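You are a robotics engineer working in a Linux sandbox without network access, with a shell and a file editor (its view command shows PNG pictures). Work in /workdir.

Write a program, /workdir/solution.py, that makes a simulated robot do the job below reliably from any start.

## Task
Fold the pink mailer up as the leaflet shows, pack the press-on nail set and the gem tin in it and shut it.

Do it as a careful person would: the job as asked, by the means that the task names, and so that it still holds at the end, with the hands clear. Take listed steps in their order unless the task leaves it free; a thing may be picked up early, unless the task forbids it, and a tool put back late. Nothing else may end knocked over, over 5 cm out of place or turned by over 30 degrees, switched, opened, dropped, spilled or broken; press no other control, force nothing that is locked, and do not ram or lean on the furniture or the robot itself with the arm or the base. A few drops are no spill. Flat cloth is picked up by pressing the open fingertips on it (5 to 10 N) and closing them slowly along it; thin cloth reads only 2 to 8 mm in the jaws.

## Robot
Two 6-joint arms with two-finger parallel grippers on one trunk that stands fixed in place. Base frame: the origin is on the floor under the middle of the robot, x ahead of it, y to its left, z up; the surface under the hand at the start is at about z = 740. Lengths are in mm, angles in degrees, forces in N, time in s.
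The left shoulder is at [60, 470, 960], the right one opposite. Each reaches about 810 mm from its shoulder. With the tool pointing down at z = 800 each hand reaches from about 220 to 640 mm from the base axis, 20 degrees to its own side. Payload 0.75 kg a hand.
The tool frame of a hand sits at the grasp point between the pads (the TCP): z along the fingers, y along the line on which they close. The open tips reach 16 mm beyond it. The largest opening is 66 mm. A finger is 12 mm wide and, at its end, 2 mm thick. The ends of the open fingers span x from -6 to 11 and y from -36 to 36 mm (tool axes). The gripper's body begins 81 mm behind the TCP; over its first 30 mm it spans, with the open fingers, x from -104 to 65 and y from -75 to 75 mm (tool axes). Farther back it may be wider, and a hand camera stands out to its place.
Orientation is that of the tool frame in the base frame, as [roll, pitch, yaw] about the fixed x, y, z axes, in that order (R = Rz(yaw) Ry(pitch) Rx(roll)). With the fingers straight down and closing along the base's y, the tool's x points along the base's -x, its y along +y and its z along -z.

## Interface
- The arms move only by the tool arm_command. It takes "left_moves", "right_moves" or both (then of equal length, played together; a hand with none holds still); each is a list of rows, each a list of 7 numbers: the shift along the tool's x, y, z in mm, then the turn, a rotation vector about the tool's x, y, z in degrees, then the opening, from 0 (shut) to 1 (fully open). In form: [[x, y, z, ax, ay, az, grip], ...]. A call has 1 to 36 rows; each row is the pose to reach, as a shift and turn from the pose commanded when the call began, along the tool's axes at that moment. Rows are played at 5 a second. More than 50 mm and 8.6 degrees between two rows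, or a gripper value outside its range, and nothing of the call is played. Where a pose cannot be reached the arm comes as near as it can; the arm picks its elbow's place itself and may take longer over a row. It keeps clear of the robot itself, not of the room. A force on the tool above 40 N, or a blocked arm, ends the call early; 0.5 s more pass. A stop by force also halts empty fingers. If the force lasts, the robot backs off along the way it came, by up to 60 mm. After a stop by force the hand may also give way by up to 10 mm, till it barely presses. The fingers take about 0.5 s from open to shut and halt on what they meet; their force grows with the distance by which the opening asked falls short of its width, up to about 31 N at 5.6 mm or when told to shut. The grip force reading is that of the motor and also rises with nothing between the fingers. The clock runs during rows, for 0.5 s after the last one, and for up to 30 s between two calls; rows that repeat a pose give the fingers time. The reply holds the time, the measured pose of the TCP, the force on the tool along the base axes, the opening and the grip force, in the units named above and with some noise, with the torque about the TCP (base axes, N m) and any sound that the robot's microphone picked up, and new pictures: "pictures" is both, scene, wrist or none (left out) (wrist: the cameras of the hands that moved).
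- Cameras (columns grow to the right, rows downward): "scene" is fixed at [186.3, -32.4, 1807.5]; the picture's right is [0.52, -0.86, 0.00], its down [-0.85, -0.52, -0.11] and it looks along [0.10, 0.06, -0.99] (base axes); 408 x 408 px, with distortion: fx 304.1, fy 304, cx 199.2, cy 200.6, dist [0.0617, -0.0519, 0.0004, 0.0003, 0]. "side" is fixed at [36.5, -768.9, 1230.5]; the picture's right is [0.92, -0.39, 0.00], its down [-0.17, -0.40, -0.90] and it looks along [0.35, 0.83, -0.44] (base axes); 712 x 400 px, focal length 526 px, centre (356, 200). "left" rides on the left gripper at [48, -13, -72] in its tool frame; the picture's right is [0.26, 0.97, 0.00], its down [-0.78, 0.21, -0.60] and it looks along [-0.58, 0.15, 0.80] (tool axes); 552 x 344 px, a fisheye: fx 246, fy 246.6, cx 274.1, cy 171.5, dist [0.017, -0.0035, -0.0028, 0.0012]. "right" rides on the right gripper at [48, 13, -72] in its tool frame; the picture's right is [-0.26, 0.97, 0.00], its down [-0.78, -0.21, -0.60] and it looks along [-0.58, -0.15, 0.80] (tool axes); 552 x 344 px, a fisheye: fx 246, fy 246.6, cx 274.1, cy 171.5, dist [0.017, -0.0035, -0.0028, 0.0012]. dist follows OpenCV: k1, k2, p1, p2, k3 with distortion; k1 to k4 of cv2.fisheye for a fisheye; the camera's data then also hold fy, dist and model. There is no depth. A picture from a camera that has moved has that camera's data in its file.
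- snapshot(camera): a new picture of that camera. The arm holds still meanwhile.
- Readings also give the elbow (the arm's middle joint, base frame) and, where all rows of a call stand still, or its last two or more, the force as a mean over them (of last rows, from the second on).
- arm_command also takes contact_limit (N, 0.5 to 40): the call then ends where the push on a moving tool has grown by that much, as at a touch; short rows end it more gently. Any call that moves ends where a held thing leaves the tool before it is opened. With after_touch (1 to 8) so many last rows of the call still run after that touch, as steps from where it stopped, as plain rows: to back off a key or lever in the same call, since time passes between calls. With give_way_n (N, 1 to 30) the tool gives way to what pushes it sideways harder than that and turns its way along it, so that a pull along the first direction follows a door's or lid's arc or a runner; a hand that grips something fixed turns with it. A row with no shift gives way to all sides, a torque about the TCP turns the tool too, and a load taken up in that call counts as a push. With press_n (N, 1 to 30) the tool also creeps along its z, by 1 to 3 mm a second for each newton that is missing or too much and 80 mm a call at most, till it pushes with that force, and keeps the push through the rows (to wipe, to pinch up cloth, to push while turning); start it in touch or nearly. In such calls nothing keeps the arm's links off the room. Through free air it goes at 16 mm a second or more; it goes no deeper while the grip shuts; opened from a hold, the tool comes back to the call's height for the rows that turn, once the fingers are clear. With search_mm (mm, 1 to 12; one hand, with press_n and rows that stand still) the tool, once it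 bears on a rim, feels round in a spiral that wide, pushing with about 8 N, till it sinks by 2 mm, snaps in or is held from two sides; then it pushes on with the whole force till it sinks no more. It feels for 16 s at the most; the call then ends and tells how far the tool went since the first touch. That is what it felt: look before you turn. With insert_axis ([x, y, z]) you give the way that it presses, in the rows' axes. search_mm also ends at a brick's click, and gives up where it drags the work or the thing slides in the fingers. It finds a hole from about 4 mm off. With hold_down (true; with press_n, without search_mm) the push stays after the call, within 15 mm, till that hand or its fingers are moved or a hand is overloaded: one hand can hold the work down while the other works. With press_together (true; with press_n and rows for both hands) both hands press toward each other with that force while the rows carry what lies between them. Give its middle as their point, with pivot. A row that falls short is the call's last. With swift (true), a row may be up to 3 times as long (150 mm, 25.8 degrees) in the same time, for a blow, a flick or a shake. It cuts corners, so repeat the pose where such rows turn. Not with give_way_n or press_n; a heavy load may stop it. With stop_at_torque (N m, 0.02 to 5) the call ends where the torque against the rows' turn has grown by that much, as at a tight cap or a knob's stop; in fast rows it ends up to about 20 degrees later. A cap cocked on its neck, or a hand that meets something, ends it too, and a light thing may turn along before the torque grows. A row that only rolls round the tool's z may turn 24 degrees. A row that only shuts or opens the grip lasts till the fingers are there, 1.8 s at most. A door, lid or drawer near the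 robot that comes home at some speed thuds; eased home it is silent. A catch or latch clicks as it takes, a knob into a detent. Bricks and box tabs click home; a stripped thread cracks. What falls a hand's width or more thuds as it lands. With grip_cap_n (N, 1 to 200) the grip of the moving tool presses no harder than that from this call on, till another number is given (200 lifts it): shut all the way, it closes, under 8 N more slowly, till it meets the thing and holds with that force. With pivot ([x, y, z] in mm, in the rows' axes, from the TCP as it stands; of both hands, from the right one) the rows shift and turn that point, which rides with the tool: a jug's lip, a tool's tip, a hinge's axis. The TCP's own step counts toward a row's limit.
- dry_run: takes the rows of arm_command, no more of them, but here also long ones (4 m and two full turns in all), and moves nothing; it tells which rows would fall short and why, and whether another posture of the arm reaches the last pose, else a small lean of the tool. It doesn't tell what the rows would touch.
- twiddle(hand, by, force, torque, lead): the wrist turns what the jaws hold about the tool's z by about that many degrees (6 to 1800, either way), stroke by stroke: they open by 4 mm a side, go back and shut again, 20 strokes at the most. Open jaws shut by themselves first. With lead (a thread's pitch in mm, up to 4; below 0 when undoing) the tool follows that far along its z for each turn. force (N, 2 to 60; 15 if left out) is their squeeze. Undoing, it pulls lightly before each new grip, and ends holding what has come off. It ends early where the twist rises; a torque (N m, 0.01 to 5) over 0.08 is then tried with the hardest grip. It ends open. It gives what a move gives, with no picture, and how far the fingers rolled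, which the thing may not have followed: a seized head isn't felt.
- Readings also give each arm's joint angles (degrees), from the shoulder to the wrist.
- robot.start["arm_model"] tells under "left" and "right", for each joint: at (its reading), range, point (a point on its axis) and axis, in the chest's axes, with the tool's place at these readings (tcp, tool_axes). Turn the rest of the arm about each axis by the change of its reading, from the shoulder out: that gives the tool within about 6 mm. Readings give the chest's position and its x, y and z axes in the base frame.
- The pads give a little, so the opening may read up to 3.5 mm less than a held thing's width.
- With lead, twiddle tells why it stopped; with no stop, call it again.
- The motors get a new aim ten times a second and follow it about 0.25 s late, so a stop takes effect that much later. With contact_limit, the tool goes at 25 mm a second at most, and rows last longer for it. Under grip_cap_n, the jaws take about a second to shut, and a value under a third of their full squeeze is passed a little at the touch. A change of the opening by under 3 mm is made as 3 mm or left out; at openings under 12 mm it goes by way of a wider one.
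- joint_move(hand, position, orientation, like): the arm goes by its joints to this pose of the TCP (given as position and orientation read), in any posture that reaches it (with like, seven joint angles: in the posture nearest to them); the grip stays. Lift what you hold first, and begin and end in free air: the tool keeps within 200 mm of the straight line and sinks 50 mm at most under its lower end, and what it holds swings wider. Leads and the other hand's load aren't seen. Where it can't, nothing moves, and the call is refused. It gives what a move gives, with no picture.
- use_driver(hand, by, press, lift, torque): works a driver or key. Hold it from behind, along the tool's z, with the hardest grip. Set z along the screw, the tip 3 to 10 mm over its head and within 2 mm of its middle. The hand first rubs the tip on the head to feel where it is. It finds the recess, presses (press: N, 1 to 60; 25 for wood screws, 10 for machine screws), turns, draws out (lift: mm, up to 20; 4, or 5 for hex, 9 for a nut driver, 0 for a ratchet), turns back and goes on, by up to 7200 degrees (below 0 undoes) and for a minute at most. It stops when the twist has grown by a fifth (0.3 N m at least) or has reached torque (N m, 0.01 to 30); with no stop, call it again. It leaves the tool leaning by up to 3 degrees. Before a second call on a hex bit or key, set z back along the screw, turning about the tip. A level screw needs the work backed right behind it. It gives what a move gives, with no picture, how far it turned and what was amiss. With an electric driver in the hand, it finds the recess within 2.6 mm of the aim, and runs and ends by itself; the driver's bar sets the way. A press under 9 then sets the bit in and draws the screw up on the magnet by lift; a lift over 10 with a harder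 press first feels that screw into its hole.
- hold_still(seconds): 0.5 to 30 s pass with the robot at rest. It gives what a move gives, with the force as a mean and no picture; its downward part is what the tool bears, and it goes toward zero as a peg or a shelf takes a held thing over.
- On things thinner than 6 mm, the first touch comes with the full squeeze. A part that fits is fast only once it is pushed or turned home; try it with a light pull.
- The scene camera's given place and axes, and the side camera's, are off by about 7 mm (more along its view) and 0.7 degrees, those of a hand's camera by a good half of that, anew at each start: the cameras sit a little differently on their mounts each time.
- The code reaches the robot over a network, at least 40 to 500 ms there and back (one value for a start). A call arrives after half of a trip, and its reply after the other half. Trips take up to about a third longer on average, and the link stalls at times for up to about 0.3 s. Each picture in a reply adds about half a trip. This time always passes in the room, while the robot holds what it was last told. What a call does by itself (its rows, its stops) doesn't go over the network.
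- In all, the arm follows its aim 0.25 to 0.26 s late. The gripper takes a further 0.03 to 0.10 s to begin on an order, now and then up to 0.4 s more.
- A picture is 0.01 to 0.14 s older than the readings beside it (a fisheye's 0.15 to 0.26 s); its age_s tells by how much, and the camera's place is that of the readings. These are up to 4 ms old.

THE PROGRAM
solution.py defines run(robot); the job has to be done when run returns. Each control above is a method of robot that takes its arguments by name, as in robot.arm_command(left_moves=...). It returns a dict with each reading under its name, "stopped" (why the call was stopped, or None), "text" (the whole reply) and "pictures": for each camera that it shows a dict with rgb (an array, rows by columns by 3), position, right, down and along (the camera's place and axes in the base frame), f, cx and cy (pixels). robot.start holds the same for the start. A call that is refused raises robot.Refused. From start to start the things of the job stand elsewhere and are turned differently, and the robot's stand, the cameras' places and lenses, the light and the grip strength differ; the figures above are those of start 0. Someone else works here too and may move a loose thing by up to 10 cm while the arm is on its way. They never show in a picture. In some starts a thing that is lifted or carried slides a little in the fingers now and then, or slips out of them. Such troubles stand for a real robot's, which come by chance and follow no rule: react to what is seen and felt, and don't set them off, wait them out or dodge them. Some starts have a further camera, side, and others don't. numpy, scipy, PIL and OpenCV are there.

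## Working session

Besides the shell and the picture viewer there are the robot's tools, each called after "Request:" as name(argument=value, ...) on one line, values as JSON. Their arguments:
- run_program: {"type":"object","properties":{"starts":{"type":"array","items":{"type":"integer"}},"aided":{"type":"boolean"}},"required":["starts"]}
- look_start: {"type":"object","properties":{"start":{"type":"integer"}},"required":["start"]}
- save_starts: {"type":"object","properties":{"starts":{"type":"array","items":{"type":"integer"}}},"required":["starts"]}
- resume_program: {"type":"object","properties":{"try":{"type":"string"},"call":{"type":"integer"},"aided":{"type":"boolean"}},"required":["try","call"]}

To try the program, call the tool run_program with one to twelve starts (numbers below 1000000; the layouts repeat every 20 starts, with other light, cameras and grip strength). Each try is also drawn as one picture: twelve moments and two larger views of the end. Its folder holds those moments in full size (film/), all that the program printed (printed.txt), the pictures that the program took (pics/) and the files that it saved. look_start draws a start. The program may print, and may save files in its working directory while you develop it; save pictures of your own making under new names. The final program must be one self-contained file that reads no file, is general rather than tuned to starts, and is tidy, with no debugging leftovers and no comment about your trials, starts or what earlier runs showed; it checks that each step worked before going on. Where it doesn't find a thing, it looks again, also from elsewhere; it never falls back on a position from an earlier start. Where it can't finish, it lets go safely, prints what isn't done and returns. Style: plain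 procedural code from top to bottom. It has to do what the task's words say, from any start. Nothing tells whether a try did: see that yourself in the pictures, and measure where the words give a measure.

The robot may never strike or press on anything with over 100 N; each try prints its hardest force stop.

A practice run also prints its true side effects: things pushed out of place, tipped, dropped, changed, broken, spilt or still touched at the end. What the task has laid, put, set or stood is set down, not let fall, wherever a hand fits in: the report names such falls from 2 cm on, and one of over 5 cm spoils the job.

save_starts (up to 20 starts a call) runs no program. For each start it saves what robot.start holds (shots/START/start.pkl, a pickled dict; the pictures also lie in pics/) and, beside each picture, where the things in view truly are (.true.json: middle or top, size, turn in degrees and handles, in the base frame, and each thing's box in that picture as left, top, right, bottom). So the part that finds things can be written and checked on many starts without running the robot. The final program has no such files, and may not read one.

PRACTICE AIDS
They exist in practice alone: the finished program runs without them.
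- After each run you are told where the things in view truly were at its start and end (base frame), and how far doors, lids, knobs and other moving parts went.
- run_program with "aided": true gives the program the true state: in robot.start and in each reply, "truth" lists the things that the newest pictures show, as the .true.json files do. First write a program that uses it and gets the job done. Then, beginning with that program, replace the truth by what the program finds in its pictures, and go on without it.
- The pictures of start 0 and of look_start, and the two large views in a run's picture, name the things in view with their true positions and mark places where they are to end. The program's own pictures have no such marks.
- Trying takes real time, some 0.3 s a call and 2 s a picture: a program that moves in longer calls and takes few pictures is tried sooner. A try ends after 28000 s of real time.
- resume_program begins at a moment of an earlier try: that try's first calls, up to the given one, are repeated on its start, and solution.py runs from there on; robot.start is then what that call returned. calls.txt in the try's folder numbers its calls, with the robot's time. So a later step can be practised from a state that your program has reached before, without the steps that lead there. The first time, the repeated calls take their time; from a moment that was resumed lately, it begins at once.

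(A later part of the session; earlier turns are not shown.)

```bash
cd /workdir && ./lg 063
```

```text
== 063_start11
341 STOP row 8 (left hand): the held thing left the tool; the commanded pose is now the measured one
344 g13 g12.7 f3 L(1 79 15) e(-1 -5 0) F(2 -2 0) | f=81 b=80 lfe=90 lbe=90 low=90 lwt=69 liw=108 rfe=80 rbe=80 | (394 -4 743) 1.0 1
348 cap g8.4 f14 L(0 81 14) e(-2 -4 -1) F(6 -10 -6) | f=81 b=80 lfe=90 lbe=90 low=90 lwt=69 liw=111 rfe=80 rbe=79 | (389 -3 742) -2.0
352 down4 g8.4 f14 L(-0 82 14) e(-2 -3 2) F(1 -5 3) | f=81 b=81 lfe=90 lbe=90 low=90 lwt=68 liw=112 rfe=80 rbe=79 | (389 -3 742) -2.0
356 down8 g8.4 f14 L(-0 81 13) e(-2 -4 4) F(2 -6 13) | f=81 b=81 lfe=90 lbe=90 low=90 lwt=68 liw=112 rfe=80 rbe=78 | (389 -3 741) -2.0
360 down11 g8.7 f15 L(0 82 12) e(-2 -3 5) F(1 -4 17) | f=81 b=81 lfe=90 lbe=90 low=90 lwt=69 liw=111 rfe=80 rbe=78 | (389 -3 741) -2.0
364 down15 g8.7 f15 L(0 82 10) e(-2 -3 3) F(-4 1 17) | f=81 b=81 lfe=90 lbe=90 low=90 lwt=70 liw=110 rfe=80 rbe=78 | (389 -3 741) -2.0
368 open g26.4 f1 L(-0 86 9) e(-2 1 -1) F(-0 -2 -1) | f=81 b=81 l=4 lfe=89 lbe=89 low=90 lwt=67 liw=108 rfe=80 rbe=78 | (389 -3 742) -2.0
372 out g26.4 f1 L(1 90 86) e(-1 5 -4) F(-1 1 -5) | f=81 b=79 l=4 lfe=86 lbe=86 low=75 lwt=43 liw=68 rfe=79 rbe=70 row=8 | (398 7 755) -8.0 8
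```

```bash
cd /workdir; ls; wc -l src/*.py dev.py; cat src/a_core.py src/c_move.py
```

```text
an.py
cal0.py
dev.py
e1.py
e10.py
e11.py
e12.py
e13.py
e14.py
e15.py
e16.py
e17.py
e18.py
e19.py
e2.py
e20.py
e21.py
e22.py
e23.py
e24.py
e25.py
e26.py
e27.py
e28.py
e29.py
e3.py
e30.py
e31.py
e32.py
e33.py
e34.py
e35.py
e36.py
e37.py
e38.py
e39.py
e4.py
e40.py
e5.py
e6.py
e7.py
ed.py
fake.py
fit0.py
fit3.pkl
g.py
geom.py
jt.py
kin.py
lg
lib0.py
lib1.py
lib2.py
lib3.py
lib4.py
lib5.py
lib6.py
mail.py
mk
outl.npz
outl.py
p1.py
p2.py
p3.py
p4.py
pics
pv.py
q1.py
runs
shots
solution.py
src
start0
stiff.py
t.png
t1.py
tail.py
tools.py
v
vw.py
x1.py
x2.py
  212 src/a_core.py
  223 src/b_see.py
  187 src/c_move.py
  124 src/d_prep.py
  130 src/e_items.py
  397 src/f_fold.py
   60 src/g_run.py
   88 dev.py
 1421 total
"""Folds the pink mailer as its leaflet shows, packs the nail set and the gem tin in it and shuts it.

Lengths are in mm, angles in degrees and forces in N. The mailer's frame has its origin under the middle of its
floor, x toward the lid, y to the left and z up. One hand holds the card down while the other folds; as the card
springs back, each crease is bent well past its final angle.
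"""
import itertools
import re

import cv2
import numpy as np
from scipy.linalg import block_diag
from scipy.ndimage import map_coordinates
from scipy.spatial.transform import Rotation

TABLE = 740
HANDS = ('left', 'right')
OTHER = {'left': 'right', 'right': 'left'}
SIDE = {'left': 1, 'right': -1}
TRIES = 4
S = {}


class Stopped(Exception):
    """A move was cut short."""


class Unfinished(Exception):
    """A part of the job can't be done."""


# ---------------------------------------------------------------- geometry

def V(*values):
    return np.array(values, float)


def cs(angle):
    return np.cos(np.radians(angle)), np.sin(np.radians(angle))


def Rx(angle):
    c, s = cs(angle)
    return np.array([[1, 0, 0], [0, c, -s], [0, s, c]])


def Ry(angle):
    c, s = cs(angle)
    return np.array([[c, 0, s], [0, 1, 0], [-s, 0, c]])


def Rz(angle):
    c, s = cs(angle)
    return np.array([[c, -s, 0], [s, c, 0], [0, 0, 1]])


def turn(vector):
    return cv2.Rodrigues(np.radians(V(*vector)))[0]


def turn_between(R0, R1):
    return Rotation.from_matrix(R0.T @ R1).as_rotvec(degrees=True)


def ramp(x, *knots):
    """The broken line through the (x, value) knots, at x."""
    return np.interp(x, *zip(*knots))


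def sweep(first, last, step):
    return np.linspace(first, last, int(abs(last - first) / step) + 2)


# ---------------------------------------------------------------- the arms

TIPS = V(4, 0, 18)                                  # the point between the fingertips, in the tool's frame
STIFFNESS = V(85, 265, 227, 78, 60, 15)             # N m per radian at each joint
FRICTION = V(0.3, 0.6, 0.45, 0.25, 0.25, 0.3)       # how far each joint trails its command
SAG = V(0, -0.25, 0.15, 0, 0, 0)
MIDDLE = V(380, 0, TABLE)


def shoulder(hand):
    return V(60, 470 * SIDE[hand], 960.2)


def chain(hand, q):
    """The tool's place and turn, and a point on each joint's axis and those axes."""
    s, base = -SIDE[hand], shoulder(hand)
    waist = Rz(s * q[0])
    upper = waist @ Ry(q[1])
    lower = upper @ Ry(q[2])
    rolled = lower @ Rz(s * q[3])
    R = rolled @ Ry(q[4]) @ Rz(s * q[5])
    elbow = base + upper @ V(59.55, 0, 300)
    wrist = elbow + lower[:, 2] * 300
    axes = [V(0, 0, s), waist[:, 1], waist[:, 1], s * lower[:, 2], rolled[:, 1], s * R[:, 2]]
    return wrist + R[:, 2] * 199.75, R, np.array([base, base, elbow, wrist, wrist, wrist]), np.array(axes)


def joints(hand, p, R):
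    s, w = -SIDE[hand], p - R[:, 2] * 199.75 - shoulder(hand)
    upper, crank = np.hypot(59.55, 300), np.arctan2(59.55, 300)
    bend = np.arccos(np.clip((w @ w - upper ** 2 - 300 ** 2) / (600 * upper), -1, 1))
    rise = np.arctan2(np.hypot(w[0], w[1]), w[2]) - np.arctan2(300 * np.sin(bend), upper + 300 * np.cos(bend))
    waist = np.arctan2(w[1], w[0])
    M = (Rz(np.degrees(waist)) @ Ry(np.degrees(rise + bend))).T @ R
    return np.degrees([s * waist, rise - crank, bend + crank, s * np.arctan2(M[1, 2], M[0, 2]),
                       np.arccos(np.clip(M[2, 2], -1, 1)), s * np.arctan2(M[2, 1], -M[2, 0])])


def errors(fit, camera):
    """A camera's turn and shift on its mount, then its arm's turn and shift as a whole and the joints' offsets."""
    return V(*[fit[camera, i] for i in range(18)])


def true_pose(hand, q, fit):
    e = errors(fit, hand)
    p, R = chain(hand, q + e[12:])[:2]
    B = turn(e[6:9])
    return B @ (p - MIDDLE) + MIDDLE + e[9:12], B @ R


def joints_for(hand, aim):
    """The joint readings at which the fingertips are truly where the aim says; the roll stays within its range."""
    e = errors(S['fit'], hand)
    B = turn(e[6:9])
    q = joints(hand, B.T @ (aim['p'] - aim['R'] @ TIPS - MIDDLE - e[9:12]) + MIDDLE, B.T @ aim['R'])
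    q[5] = (q[5] + 172) % 360 - 172
    return np.clip(q - e[12:], -172, 172)


def read_pose(hand):
    reply = S['reply']
    return V(*reply[hand + '_position']), Rotation.from_euler('xyz', reply[hand + '_orientation'], True).as_matrix()


# ---------------------------------------------------------------- the mailer

def mirrored(points):
    return [(x, -y) for x, y in points[::-1]]


def blank_panels():
    """For each panel of the flat blank: its parent, a point on its crease, the crease's axis and its outline."""
    across = {'floor': (None, 0, 0, [(-51.5, 88.3), (51.5, 88.3)]),
              'front': ('floor', -51.5, 1, [(-102, 3), (-111, 13), (-111, 84), (-51.5, 84)]),
              'back': ('floor', 51.5, -1, [(51.5, 84), (110.7, 84)]),
              'lid': ('back', 110.7, -1, [(110.7, 77), (210, 77)]),
              'tuck': ('lid', 210, -1, [(210, 72.5), (243, 72.5), (254, 69), (260.5, 60), (263, 50)])}
    ear = [(55, 85), (107.5, 85), (107.5, 108), (93, 133), (55, 133)]
    along = {'front ear': ('front', 85, [(-x, y) for x, y in ear[::-1]]),
             'back ear': ('back', 85, ear),
             'outer wall': ('floor', 88.3, [(-52.5, 88.3), (52.5, 88.3), (52.5, 147.2), (-52.5, 147.2)]),
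             'wall top': ('outer wall', 147.2, [(-50, 147.2), (50, 147.2), (50, 154.1), (-50, 154.1)]),
             'inner wall': ('wall top', 154.1, [(-48.5, 154.1), (48.5, 154.1), (45.5, 212), (-45.5, 212)]),
             'wing': ('lid', 77, [(112, 77), (202, 77), (201, 82), (184.5, 127.5), (160, 127.5), (151, 125.3),
                                  (133, 112.5), (123.5, 103), (113, 82)])}
    panels = {name: (parent, V(x, 0, 1.5), V(0, way, 0), (half + mirrored(half))[::-1])
              for name, (parent, x, way, half) in across.items()}
    for hand, (name, (parent, y, outline)) in itertools.product(HANDS, along.items()):
        s = SIDE[hand]
        panels[f'{hand} {name}'] = (parent if parent in across else f'{hand} {parent}', V(0, s * y, 1.5), V(s, 0, 0),
                                    outline if s > 0 else mirrored(outline))
    return panels


def blank_edges():
    """Points along the panels' outlines: where they lie, the way out of the panel, and the panel's number."""
    rows = []
    for number, (_, _, _, outline) in enumerate(PANELS.values()):
        for a, b in zip(np.array(outline), np.roll(outline, -1, 0)):
            length = np.linalg.norm(b - a)
            for u in np.linspace(0, 1, int(length / 6) + 1, endpoint=False):
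                rows.append([*(a + (b - a) * u), 1.5, (b - a)[1] / length, (a - b)[0] / length, 0, number, u > 0])
    rows = np.array(rows)
    return rows[:, :3], rows[:, 3:6], rows[:, 6].astype(int), rows[:, 7] > 0


PANELS = blank_panels()
EDGE, EDGE_OUT, EDGE_PANEL, EDGE_STRAIGHT = blank_edges()
UPRIGHT = {'front': 90, 'back': 90}


def frames(folds):
    """The turn and shift that take each panel from the flat blank to its place at these fold angles."""
    found = {}
    for name, (parent, crease, axis, _) in PANELS.items():
        R0, t0 = found.get(parent, (np.eye(3), np.zeros(3)))
        R = turn(axis * folds.get(name, 0))
        found[name] = R0 @ R, R0 @ (crease - R @ crease) + t0
    return found


def on(name, folds, point):
    """Where a point of the flat blank comes to lie with its panel, and the panel's inward normal."""
    R, t = frames(folds)[name]
    return R @ V(*point) + t, R[:, 2]


def placing(fit):
    return Rz(fit['yaw']), V(fit['x'], fit['y'], TABLE)


def outline(fit):
    """The edge points in the base frame, with the way out of their panel and its normal."""
    MR, Mt = placing(fit)
    R, t = (np.array(part) for part in zip(*frames(fit).values()))
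    R, t = (MR @ R)[EDGE_PANEL], (t @ MR.T + Mt)[EDGE_PANEL]
    return np.einsum('nij,nj->ni', R, EDGE) + t, np.einsum('nij,nj->ni', R, EDGE_OUT), R[:, :, 2]


# ---------------------------------------------------------------- moving

def lean(hand, tilt, spin, heading=90):
    """The tool's turn with the fingers leaning inward from the hand's side. At spin 0 the camera is nearest to
    the robot, at 90 it is on the outside."""
    c, s = cs(-SIDE[hand] * heading)
    return turn(tilt * V(s, -c, 0)) @ Rz(-SIDE[hand] * spin) @ Ry(180)


def aim_at(p, R, gap=0, force=(0, 0, 0)):
    """An aim in the base frame: the point between the fingertips, the tool's turn, the opening and the push."""
    return {'p': V(*p), 'R': R, 'gap': gap, 'force': V(*force), 'finger': 0, 'rows': 0, 'stuck': False}


def at(p, R, gap=0, force=(0, 0, 0), finger=(0, 0, 0)):
    """An aim in the mailer's frame. With finger, p is the tip of the finger that lies that way."""
    MR, Mt = placing(S['fit'])
    which = np.sign(R[:, 1] @ finger)
    return dict(aim_at(MR @ (V(*p) - R[:, 1] * which * gap / 2) + Mt, MR @ R, gap, MR @ V(*force)), finger=which)


def shifted(aim, x=0, y=0, z=0):
    return aim_at(aim['p'] + Rz(S['fit']['yaw']) @ V(x, y, z), aim['R'], aim['gap'])


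def backed(aim, distance):
    return aim_at(aim['p'] - aim['R'][:, 2] * distance, aim['R'], aim['gap'])


def slowly(aim, rows):
    return dict(aim, rows=rows)


def tip_height(hand):
    p, R = true_pose(hand, joints(hand, *read_pose(hand)), S['fit'])
    return (p + R @ (TIPS + V(0, S['aim'][hand]['finger'] * S['reply'][hand + '_opening'] / 2, 0)))[2] - TABLE


def adopt(hand):
    """Takes the hand's measured pose as its aim."""
    S['joints'][hand] = joints(hand, *read_pose(hand))
    p, R = true_pose(hand, S['joints'][hand], S['fit'])
    S['aim'][hand] = aim_at(p + R @ TIPS, R, S['aim'][hand]['gap'])


def split(hand, aims, step, swing):
    """The way through the aims, one aim a row."""
    a, way = S['aim'][hand], []
    for b in aims:
        rotation = turn_between(a['R'], b['R'])
        needs = np.linalg.norm([(b['p'] - a['p']) / step, rotation / swing, (b['force'] - a['force']) / 3], axis=1)
        for u in np.linspace(0, 1, (b['rows'] or int(needs.max()) + 1) + 1)[1:]:
            way.append(dict(b, R=a['R'] @ turn(rotation * u),
                            **{key: a[key] + (b[key] - a[key]) * u for key in ('p', 'gap', 'force')}))
        a = b
    return way


def command(hand, aim):
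    """The pose to command, beyond the aim by the joints' friction and by what they yield to the push."""
    q = joints_for(hand, aim)
    if not aim['stuck']:
        S['drag'][hand] = np.clip(S['drag'][hand] + (q - S['joints'][hand]) / 0.4, -1, 1)
    S['joints'][hand], S['aim'][hand] = q, aim
    p, R, points, axes = chain(hand, q)
    touch = p + R @ (TIPS + V(0, aim['finger'] * aim['gap'] / 2, 0))
    torque = np.sum(axes * np.cross((touch - points) / 1000, aim['force']), 1)
    return (*chain(hand, q + S['drag'][hand] * FRICTION + SAG + np.degrees(torque / STIFFNESS))[:2], aim['gap'])


def bridge(a, b):
    """Rows from the poses a to the poses b, each within the limits of a row."""
    rotation = {hand: turn_between(a[hand][1], b[hand][1]) for hand in HANDS}
    count = max(max(np.linalg.norm(b[hand][0] - a[hand][0]) / 49, np.linalg.norm(rotation[hand]) / 8.4)
                for hand in HANDS)
    return [{hand: (a[hand][0] + (b[hand][0] - a[hand][0]) * u, a[hand][1] @ turn(rotation[hand] * u), b[hand][2])
             for hand in HANDS} for u in np.linspace(0, 1, int(count) + 2)[1:]]


def row_to(hand, p, R, gap):
    p0, R0 = S['told'][hand]
    return [*map(float, [*R0.T @ (p - p0), *turn_between(R0, R), np.clip(gap / 66, 0, 1)])]


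def go(plans, step=30, swing=7, carrying=False, **options):
    """Takes each hand in plans through its list of aims; the other keeps its place and its push."""
    ways = {hand: split(hand, plans.get(hand, [slowly(S['aim'][hand], 1)]), step, swing) for hand in HANDS}
    path = [{hand: command(hand, way[min(i, len(way) - 1)]) for hand, way in ways.items()}
            for i in range(max(map(len, ways.values())))]
    cuts = 0
    while path:
        rows, sources = [], []
        for i, poses in enumerate(path):
            rows += bridge(rows[-1] if rows else S['told'], poses)
            sources += [i] * (len(rows) - len(sources))
        moves = {hand + '_moves': [row_to(hand, *row[hand]) for row in rows[:36]] for hand in HANDS
                 if hand in plans or np.linalg.norm(rows[:36][-1][hand][0] - S['told'][hand][0]) > 0.2}
        reply = S['reply'] = S['robot'].arm_command(pictures='none', **moves, **options)
        S['clicks'] += reply['text'].count('heard: click')
        # card that slides out of a pinch counts as a lost load
        cut = re.search(r'out of reach.*?row (\d+)', reply['text']) \
            or not carrying and re.search(r'row (\d+).*left the tool', reply['stopped'] or '')
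        played = int(cut[1]) if cut else min(len(rows), 36)
        for hand in HANDS:
            if reply['stopped'] or hand + ' hand out of reach' in reply['text']:
                S['told'][hand] = read_pose(hand)
                S['adrift'].add(hand)
            elif hand + '_moves' in moves:
                S['told'][hand] = rows[played - 1][hand][:2]
        cuts += bool(cut)
        if cuts > 8 or reply['stopped'] and not cut:
            for hand in HANDS:
                adopt(hand)
            raise Stopped(reply['stopped'] or 'out of reach')
        path = path[sources[played - 1] + 1 if cut or played == len(rows) else sources[played]:]


def anchor(hand):
    """After a call that was cut short, makes the arm's commanded pose the one that the rows count from."""
    if hand in S['adrift']:
        p, R = S['told'][hand]
        S['reply'] = S['robot'].joint_move(hand=hand, position=p.tolist(),
                                           orientation=Rotation.from_matrix(R).as_euler('xyz', True).tolist())
        S['adrift'].remove(hand)


def move(hand, aims, step=30, **options):
    go({hand: aims}, step, **options)


def against(hand, aims, step, share):
    """Moves one hand while the holding hand bears a share of its sideways push."""
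    holding = S['aim'][OTHER[hand]]
    way = [slowly(aim, 1) for aim in split(hand, aims, step, 6)]
    counter = [dict(holding, force=holding['force'] * V(0, 0, 1) - share * aim['force'] * V(1, 1, 0), rows=1)
               for aim in way]
    go({hand: way, OTHER[hand]: counter})


def in_mailer(place):
    return (place[:2] - (fold('x'), fold('y'))) @ Rz(fold('yaw'))[:2, :2]


def route(hand, goal, height):
    """Up to height, across with the joints turning evenly, and down to the goal. Once the lid stands, the hand
    turns only beside the mailer."""
    def ends(aim):
        above = shifted(aim, z=max(0, TABLE + height - aim['p'][2]))
        out = max(0, 200 - in_mailer(aim['p'])[1] * SIDE[hand]) * (fold('back') > 60)
        return above, shifted(above, y=out * SIDE[hand])

    (up, a), (down, b) = ends(S['aim'][hand]), ends(goal)
    qa, qb = joints_for(hand, a), joints_for(hand, b)
    way = [up, a]
    for u in np.linspace(0, 1, int(abs(qb - qa).max() / 7.5) + 2)[1:-1]:
        R = true_pose(hand, qa + (qb - qa) * u, S['fit'])[1]
        way.append(aim_at(a['p'] + (b['p'] - a['p']) * u, R, a['gap'] + (b['gap'] - a['gap']) * u))
    return way + [b, down, goal]


def travel(hand, goal, height, **options):
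    go({hand: route(hand, goal, height)}, 45, 8.2, **options)


def outpost(hand):
    """The place beside the mailer from which a hand looks at it."""
    R = Rz(np.clip(fold('yaw'), -10, 10))
    return aim_at(placing(S['fit'])[1] + R @ V(0, 240 * SIDE[hand], 135), R @ lean(hand, 15, 90), 66)


def look(*hands, **expected):
    """Measures the mailer with the scene camera and from these hands' outposts."""
    expected = {name.replace('_', ' '): angle for name, angle in expected.items()}
    for extra in (0, 40, -40):
        if hands:
            go({hand: route(hand, shifted(outpost(hand), extra, 0, abs(extra)), 100) for hand in hands}, 45, 8.2)
        for hand in hands:
            anchor(hand)
        if measure([take(camera) for camera in ('scene', *hands)], expected):
            return
    raise Unfinished('the mailer is not to be seen')


def fold(name):
    return S['fit'].get(name, 0)
```

```bash
cd /workdir; cat src/f_fold.py
```

```text
# ---------------------------------------------------------------- holding the mailer down

def hold(hand, aim, push, height=110):
    travel(hand, shifted(aim, -10 * (fold('back') > 60), 0, 22), height)
    move(hand, [aim, dict(aim, force=V(0, 0, -push))], 10)


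def release(hand, out=0, up=60):
    aim, x = S['aim'][hand], -10 * (fold('back') > 60)
    move(hand, [slowly(shifted(aim), 4), shifted(aim, x, 0, 20), shifted(aim, x, out * SIDE[hand], up)], 20)


def hold_card(hand, x, y, R, push):
    hold(hand, at((x, y * SIDE[hand], 4), R), push)


def hold_floor(hand):
    hold_card(hand, 15, 32, lean(hand, 30, 0), 22)


def look_level(holder, **expected):
    """Looks with the floor held down, as the half-creased blank may rock over onto its lid."""
    hold_floor(holder)
    look(OTHER[holder], **expected)
    release(holder, 60)


def hold_flap(hand):
    hold_card(hand, -22, 136, lean(hand, 42, 0), 22)


def over_wall(hand, tilt):
    return Ry(-10) @ lean(hand, tilt, 180)


def on_wall(hand, z, gap):
    """Both fingers laid across the top of the side wall, or of its ears."""
    R = lean(hand, 61, 82, 82)
    return at(V(0, 85 * SIDE[hand], z) - R @ V(9.3, 0, -15), R, gap)


def catch_edge(hand, edge, push, lift, attempt, height):
    """Sets a fingertip on the table beside an edge, presses its pad on the edge and starts it upward."""
    out = 7 + 2 * attempt
    travel(hand, edge(0, out=out, up=14), height)
    move(hand, [edge(0, out=out, up=-6)], 4)
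    level = tip_height(hand)
    against(hand, [dict(edge(0, push=push, up=level - 2), rows=6, stuck=True),
                   slowly(edge(0, push=push, up=level + 4, lift=lift), 9)], 6, 0.5)
    return level


# ---------------------------------------------------------------- the front and the back wall

def lever_up(hand, attempt):
    """Lifts the blank by its front edge about the back crease."""
    def edge(angle, out=0, push=0, up=0, lift=0):
        p = V(51.5, 30 * SIDE[hand], 1.5 + up) + Ry(angle) @ V(-162.5 - out, 0, -0.5)
        return at(p, Ry(-9) @ lean(hand, 0, -90), 66, Ry(angle) @ V(push, 0, lift), (-1, 0, 0))

    push = 10 + attempt
    level = catch_edge(hand, edge, push, 1.5, attempt, 60)
    against(hand, [edge(angle, 0, push, level, 1.5) for angle in [*range(3, 30, 2), *range(32, 54, 3)]], 9, 0.5)
    against(hand, [edge(44, 0, 4), edge(36, 0, 2), edge(28), edge(22, 20), edge(28, 25)], 12, 0.5)


def behind_lid(hand, back, front=0, off=0, push=0, reach=170):
    """Shut fingers behind the lid, reach from the back crease; front turns it all about the front crease."""
    total = front + back
    depth = ramp(total, (10, 24), (50, 16), (90, 10), (120, 5), (135, 1)) + off
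    p, normal = on('back', {'back': back}, (51.5 + reach, SIDE[hand] * ramp(total, (100, 58), (130, 50)), -depth))
    crease = PANELS['front'][1]
    R = lean(hand, ramp(total, (20, 57), (60, 62), (100, 62), (135, 30)), 90, ramp(total, (50, 90), (120, 102)))
    return at(crease + Ry(-front) @ (p - crease), R, 0, Ry(-front) @ normal * push)


def get_behind_lid(hand):
    aim = behind_lid(hand, fold('back') + 0.6 * fold('lid') - 0.07 * fold('back'), off=4)
    travel(hand, shifted(aim, y=85 * SIDE[hand]), 100)
    move(hand, [aim], 15)


def leave_lid(hand, aims):
    move(hand, aims + [shifted(aims[-1], y=100 * SIDE[hand])], 25)


def behind_front(hand, angle, push=0, force=0, out=0):
    """The near fingertip's pad behind the front wall."""
    back = ramp(angle, (50, 12), (140, 10))
    R, t = frames({'front': angle})['front']
    edge = R @ V(-111, SIDE[hand] * ramp(angle, (50, 30), (110, 45)), 0) + t
    down = Ry(-back) @ V(0, 0, -1) if angle < 90 - back else R[:, 0]
    return at(edge + down * ramp(angle, (30, 7.5), (60, 13.5), (150, 13.5), (158, 11.5)) - V(out, 0, 0),
              Ry(-back) @ lean(hand, ramp(angle, (40, 0), (110, 22)), -90), ramp(angle, (110, 66), (140, 40)),
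              R @ V(push, 0, force), (-1, 0, 0))


def bear_down(hand, push, top):
    """Goes on bending a wall that lies far over, step by step, as far as top or a safe force."""
    for angle in range(149, top + 1, 3):
        against(hand, [slowly(push(angle), 2)], 6, 0.5)
        if np.linalg.norm(S['reply'][hand + '_force']) > 30:
            return angle
    return top


def push_front(hand, top):
    """Bends the front wall toward top and lets it spring back."""
    def push(angle):
        force = ramp(angle, (10, 1), (14, 3), (140, 3.5), (146, 4), (152, 8), (164, 10)) if top > 120 else 1
        return behind_front(hand, angle, ramp(angle, (25, 6), (55, 0)), force)

    first = max(10, fold('front') - 4)
    travel(hand, behind_front(hand, first, out=14), 110)
    against(hand, [slowly(push(first), 5), *map(push, sweep(first, min(top, 146), 4))], 6, 0.5)
    top = bear_down(hand, push, top)
    last = behind_front(hand, 70, out=12)
    against(hand, [behind_front(hand, angle) for angle in sweep(top - 12, 75, 10)] + [last, shifted(last, z=50)], 15, 0.5)


def overbend_back(hand, top):
    """Bends the back wall over the floor, the fingers moving down the lid toward the crease."""
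    def push(angle):
        reach = ramp(angle, (110, 170), (120, 160), (128, 120), (134, 85), (138, 68), (146, 64))
        aim = behind_lid(hand, angle, push=max(160 / reach, ramp(angle, (138, 0), (146, 9), (153, 12), (160, 13))),
                         reach=reach)
        return dict(aim, force=aim['force'] - Rz(fold('yaw')) @ V(2 * (angle > 140), 0, 0))

    get_behind_lid(hand)
    move(hand, [push(angle) for angle in [*sweep(fold('back'), 110, 7), 120, 128, 134, 138]], 17)
    move(hand, [push(146)], 6)
    bear_down(hand, push, top)
    leave_lid(hand, [behind_lid(hand, angle, reach=reach) for angle, reach in
                     ((150, 64), (138, 68), (128, 120), (118, 160), (100, 170), (75, 170))])


def start_creases(lid_hand):
    """Bends both cross creases a little, so that a finger gets under the lid and under the front wall."""
    front_hand = OTHER[lid_hand]
    for attempt in attempts(lambda: fold('back') > 10, 'the back crease does not bend'):
        hold_card(lid_hand, 78, 30, lean(lid_hand, 28, 0), 22)
        look(front_hand)
        lever_up(front_hand, attempt)
        release(lid_hand, 60)
        look_level(lid_hand, back=16, front=0)
    for attempt in attempts(lambda: fold('front') > 8, 'the front crease does not bend'):
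        hold_card(front_hand, -78, 30, Ry(-8) @ lean(front_hand, 25, 90), 20)
        look(lid_hand)
        back, top = fold('back'), 58 + 6 * attempt
        get_behind_lid(lid_hand)
        move(lid_hand, [behind_lid(lid_hand, back, angle, push=1) for angle in sweep(4, top, 4)], 20)
        leave_lid(lid_hand, [behind_lid(lid_hand, back, angle) for angle in sweep(top - 8, 6, 8)])
        release(front_hand, 60)
        look_level(lid_hand, back=18, front=14)


def raise_front(hand):
    hold_floor(OTHER[hand])
    look(hand)
    for attempt in attempts(lambda: fold('front') > 72, 'the front wall does not stay up'):
        push_front(hand, 164 + 3 * attempt)
        look(hand, front=86, left_front_ear=-25, right_front_ear=-25)
    release(OTHER[hand], 60, 100)


def raise_back(hand):
    holder = OTHER[hand]
    hold_card(holder, -8, 30, Ry(-8) @ lean(holder, 22, 180), 20)
    look(hand)
    for _ in attempts(lambda: fold('back') > 33, 'the back wall does not rise'):
        get_behind_lid(hand)
        move(hand, [behind_lid(hand, angle, push=1) for angle in sweep(fold('back'), 106, 6)], 20)
        leave_lid(hand, [behind_lid(hand, angle) for angle in sweep(96, 36, 8)])
        look(hand, back=44, lid=3)
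    release(holder, 0, 100)
    hold_flap(holder)
    look(hand)
    for attempt in attempts(lambda: fold('back') > 72, 'the back wall does not stay up'):
        overbend_back(hand, 164 + 3 * attempt)
        look(hand, back=87, front=76, left_back_ear=-22, right_back_ear=-22)
    release(holder, 60)


def stand_upright(hand):
    """Nudges the front and the back wall upright again after the ears have pushed them outward."""
    hold_flap(OTHER[hand])
    look(hand)
    get_behind_lid(hand)
    move(hand, [behind_lid(hand, angle, push=0.5) for angle in sweep(fold('back'), 104, 5)], 20)
    leave_lid(hand, [behind_lid(hand, angle) for angle in (96, 88, 80)])
    push_front(hand, 96)
    look(hand, back=87, front=87)
    release(OTHER[hand], 60)


# ---------------------------------------------------------------- the ears and the side walls

def behind_ear(hand, wall, angle, off=0, push=1.1):
    """Shut fingers on the outside of an ear. They start low, or the wall would lean in and jam the ear's corner."""
    way = 1 if wall == 'back' else -1
    heading = 90 + way * ramp(angle, (-40, 8), (0, 6), (60, -4), (165, -18))
    R = lean(hand, ramp(angle, (30, 46), (80, 55)), 90 + 90 * way, heading)
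    depth = ramp(angle, (-40, 21), (0, 11), (30, 7), (60, 5), (90, 3), (120, 4), (165, 5)) + off
    point = way * ramp(angle, (30, 65), (70, 78), (110, 78), (150, 72)), 122 * SIDE[hand], -depth
    p, normal = on(f'{hand} {wall} ear', {wall: max(fold(wall), 80), f'{hand} {wall} ear': angle}, point)
    return at((*p[:2], max(p[2], 14)), R, 0, normal * push)


def fold_ears(hand):
    hold_flap(OTHER[hand])
    look(hand)
    for wall in ('back', 'front'):
        name = f'{hand} {wall} ear'
        for _ in attempts(lambda: fold(name) > 65, f'the {name} does not stay in'):
            first = np.clip(fold(name) - 3, -40, -10)
            start = behind_ear(hand, wall, first, 8, 0)
            travel(hand, backed(start, 45), 90)
            move(hand, [start], 15)
            move(hand, [behind_ear(hand, wall, angle) for angle in sweep(first, 165, 9)])
            aims = [behind_ear(hand, wall, angle, push=0) for angle in range(155, 70, -15)]
            move(hand, aims + [backed(aims[-1], 60)])
            look(hand, **{name: 84, wall: 74})
    release(OTHER[hand], 60)


def lift_flap(hand, attempt):
    """Picks a side flap off the table by its edge, kinking it in the middle, and bends it up to stay raised."""
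    s = SIDE[hand]

    def finger(y, z, gap=50, force=(0, -1, 0)):
        R = Ry(-ramp(y, (130, 10), (195, 0))) @ lean(hand, 9, 180)
        return at((ramp(y, (110, -12), (183, -24)), s * y, z), R, gap, V(1, s, 1) * force, (0, s, 0))

    def edge(angle, out=0, push=0, up=0, lift=0):
        c, n = cs(angle)
        return finger(150.6 + (61.4 + out) * c, 1 + (61.4 + out) * n + up, 66, Rx(angle) @ V(0, -push, lift))

    push = 8 + attempt
    level = catch_edge(hand, edge, push, 1, attempt, 90)
    against(hand, [edge(angle, 0, push * ramp(angle, (30, 1), (50, 0.6)), level, 1) for angle in range(8, 51, 6)], 7, 0.5)
    arc = [(178, 47), (165, 58), (150, 72), (135, 86), (120, 97), (108, 103), (95, 106)]
    against(hand, [finger(*point) for point in arc], 12, 0.5)
    move(hand, [finger(y, z, force=0) for y, z in ((130, 95), (170, 72), (212, 60), (212, 140))])


def roll_over(hand):
    """Stands the raised flap up, folds it over the ears and pinches its inner wall against the outer one."""
    s = SIDE[hand]
    outer, top, inner = (f'{hand} {name}' for name in ('outer wall', 'wall top', 'inner wall'))

    def behind(angle, push=1, out=0):
        c, n = cs(angle)
        p = V(-2, s * (88.3 + 124 * c), 124 * n) + Rx(-12 * s) @ V(0, s * (13 + out), -24)
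        return at(p, over_wall(hand, 12), 0, V(0, -s * n, c) * push)

    def upon(bend):
        folds = {outer: 91, top: min(bend, 88), inner: max(0, bend - 88)}
        p, normal = on(inner, folds, (-2, s * 190.1, -ramp(bend, (0, 7), (40, 3), (90, 1), (130, 0))))
        gap = bend * 50 / 60 if bend < 60 else min(66, 90 - s * p[1] + ramp(bend, (90, 10), (130, 4)))
        return at(p, over_wall(hand, ramp(bend, (0, 12), (60, 5), (110, 5), (170, 0))), gap, 1.5 * normal, (0, -s, 0))

    def pinch(y, z, gap):
        return at((2, s * y, z), over_wall(hand, 0), gap, finger=(0, -s, 0))

    first = min(45, fold(outer))
    travel(hand, behind(first, 0, 10), 135)
    move(hand, [behind(angle) for angle in sweep(first, 90, 9)])
    move(hand, [upon(bend) for bend in (10, 20, 30, 40, 50, 60, 75, 90, 100, 110, 120)]
         + [pinch(48, 35, 45), pinch(52, 9, 39)], 10)
    move(hand, [slowly(pinch(90 - gap, 10, gap), 2) for gap in (32, 25, 18, 12, 7, 7)])
    move(hand, [slowly(pinch(72, 10, 28), 4), pinch(72, 90, 28), pinch(190, 110, 28)])


def fold_side(hand, other_done):
    """Makes one double side wall and presses its tab home."""
    holder = OTHER[hand]
    outer, top, inner = (f'{hand} {name}' for name in ('outer wall', 'wall top', 'inner wall'))
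    hold_card(holder, 0, 28, over_wall(holder, 17), 20)
    look(hand)
    for attempt in attempts(lambda: fold(outer) > 25, f'the {hand} flap does not rise'):
        lift_flap(hand, attempt)
        look(hand, **{outer: 40, top: 5})
    release(holder, 0, 130)
    look(hand)
    hold(holder, *((on_wall(holder, 61.5, 40), 10) if other_done else (on_wall(holder, 57, 62), 7)), 120)
    look(hand)
    for _ in attempts(lambda: fold(top) + fold(inner) > 150, f'the {hand} wall does not stay folded'):
        roll_over(hand)
        look(hand, **{outer: 90, top: 88, inner: 90})
    for attempt in attempts(lambda: S['clicks'] > other_done, f'the {hand} tab does not click home'):
        hold(hand, on_wall(hand, 61.5, 40), 12 + 4 * attempt, 120)
        release(hand, 60, 50)
    release(holder, 60, 50)
    look(*HANDS, **{outer: 90, top: 92, inner: 87})


# ---------------------------------------------------------------- the lid

def flank_on(name, folds, point, overhang, R, off):
    """Where the near fingertip is when its finger lies behind a panel that reaches overhang up the finger."""
    p, normal = on(name, folds, (*point, 0))
    which = -np.sign(R[0, 1])
    depth = max(normal @ R @ V(x, y, -up) for up in (0, overhang) for y in (0, which * (4 + 0.375 * up))
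                for x in (-5 - 0.49 * up, 5 + 0.29 * up))
    return p - normal * (depth + off), normal


def bend_against_lid(hand, bend, top, away):
    """Folds a flap of the lid to top, closing the fingers on it and the lid, and lets it spring back."""
    start = bend(0, off=8)
    travel(hand, backed(start, away), 120)
    move(hand, [start], 15)
    against(hand, [bend(angle, True) for angle in [*sweep(0, top, 11), top]], 10, 0.95)
    last = bend(0.5 * top, off=12)
    against(hand, [bend(angle) for angle in sweep(top - 18, 0.53 * top, 18)] + [last, backed(last, away + 10)], 20, 0.95)


def fold_tuck(hand):
    holder = OTHER[hand]

    def bend(angle, pushing=False, off=0):
        back = ramp(angle, (0, 5), (30, 26), (60, 38), (90, 34), (135, 12))
        reach = ramp(angle, (40, 35), (90, 40))
        R = Ry(-back) @ lean(hand, ramp(angle, (0, 36), (50, 15), (90, 15), (135, 30)), 90)
        p, normal = flank_on('tuck', dict(UPRIGHT, tuck=angle), (210 + reach, -22 * SIDE[hand]), (53 - reach) * 1.25, R, off)
        p[0] -= pushing * ramp(angle, (0, 0), (20, 6), (60, 6), (100, 0))
        gap = np.clip((55 - p[0]) / cs(back)[0], 0, 66) * ramp(angle, (30, 0), (70, 1))
        return at(p, R, gap, pushing * normal * ramp(angle, (0, 1), (10, 5), (110, 5), (130, 2)), (-1, 0, 0))

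    pinch = at((51.5, 48 * SIDE[holder], 124), lean(holder, 72, -90), 40)
    travel(holder, backed(pinch, 110), 120)
    move(holder, [pinch, slowly(dict(pinch, gap=0), 5)], 15)
    look(hand)
    for attempt in attempts(lambda: fold('tuck') > 62, 'the tuck flap does not stay folded'):
        bend_against_lid(hand, bend, 135 + 4 * attempt, 50)
        move(hand, [shifted(S['aim'][hand], y=190 * SIDE[hand])])
        look(hand, tuck=74, lid=0)
    move(holder, [slowly(pinch, 3), backed(pinch, 140)], 20)
    look(*HANDS)


def fold_wing(hand):
    holder, name = OTHER[hand], hand + ' wing'

    def bend(angle, pushing=False, off=0):
        heading = ramp(angle, (0, 88), (30, 68), (60, 60), (90, 64), (130, 84))
        reach = ramp(angle, (40, 31), (120, 37))
        R = lean(hand, 58, -90, heading)
        p, normal = flank_on(name, {**UPRIGHT, name: angle}, (155.7, SIDE[hand] * (77 + reach)), (50 - reach) * 1.15, R, off)
        p[0] -= pushing * ramp(angle, (0, 0), (20, 5), (60, 4), (100, 0))
        gap = np.clip((55 - p[0]) / cs(heading)[1], 0, 66) * ramp(angle, (30, 0), (70, 1))
        return at(p, R, gap, pushing * normal * ramp(angle, (0, 1), (10, 3), (110, 3), (130, 0)), (-1, 0, 0))

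    R = lean(holder, 58, -90)
    rest = at(V(-14, 87 * SIDE[holder], 61.5) - R @ V(-10.9, 0, -12), R, 44)
    travel(holder, shifted(rest, 0, 80 * SIDE[holder], 25), 90)
    hold(holder, rest, 18, 0)
    look(hand)
    for attempt in attempts(lambda: fold(name) > 78, f'the {name} does not stay folded'):
        bend_against_lid(hand, bend, 158 + 3 * attempt, 80)
        look(hand, **{name: 86, 'lid': 0})
    release(holder, 100, 40)
    look(*HANDS)


def shut(hand):
    """Takes the lid's front edge between the fingertips, leads the tuck flap in and presses the lid down."""
    holder = OTHER[hand]

    def lead(lid, tuck, off=0, wider=0, push=0):
        folds = dict(UPRIGHT, lid=lid, tuck=tuck)
        back = Ry(-ramp(lid, (0, 10), (66, 28)))
        across, down, along = back[:, 0], -back[:, 2], frames(folds)['lid'][0][:, 0]
        near, edge = on('tuck', folds, (239, 0, -1 - off))[0], on('lid', folds, (210, 0, 0))[0]
        far = edge + along * ((near - edge) @ down) / (along @ down)
        gap = max((far - near) @ across, (edge - near) @ across) + off
        return at(near + across * gap, back @ lean(hand, ramp(lid, (0, 25), (40, 12)), 90), min(66, gap + wider),
                  (0, 0, -push), (1, 0, 0))

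    def press(lid, push):
        p, normal = on('lid', dict(UPRIGHT, lid=lid), (186.7, 0, -1))
        return at(p, Ry(-28) @ lean(hand, 12, 90), 66, normal * push, (1, 0, 0))

    hold(holder, at((-5, 87.5 * SIDE[holder], 63), lean(holder, 40, 0)), 15, 90)
    look(hand)
    start = lead(0, fold('tuck'), off=8)
    travel(hand, backed(start, 45), 200)
    move(hand, [start], 15)
    move(hand, [lead(lid, tuck, push=ramp(lid, (0, 2), (5, 5), (20, 1))) for lid, tuck in
                ((0, 80), (5, 92), (12, 104), (18, 110), (25, 113), (35, 113), (45, 113), (53, 113), (60, 112), (66, 110))], 8)
    move(hand, [slowly(lead(66, 110, wider=40, push=1), 4), press(70, 1.5), press(76, 1.5), press(82, 1.5),
                press(90, 3), slowly(press(91, 10), 4)], 7)
    release(hand, 60)
    release(holder, 60)
    look(*HANDS, lid=90, tuck=90, left_wing=90, right_wing=90)
```

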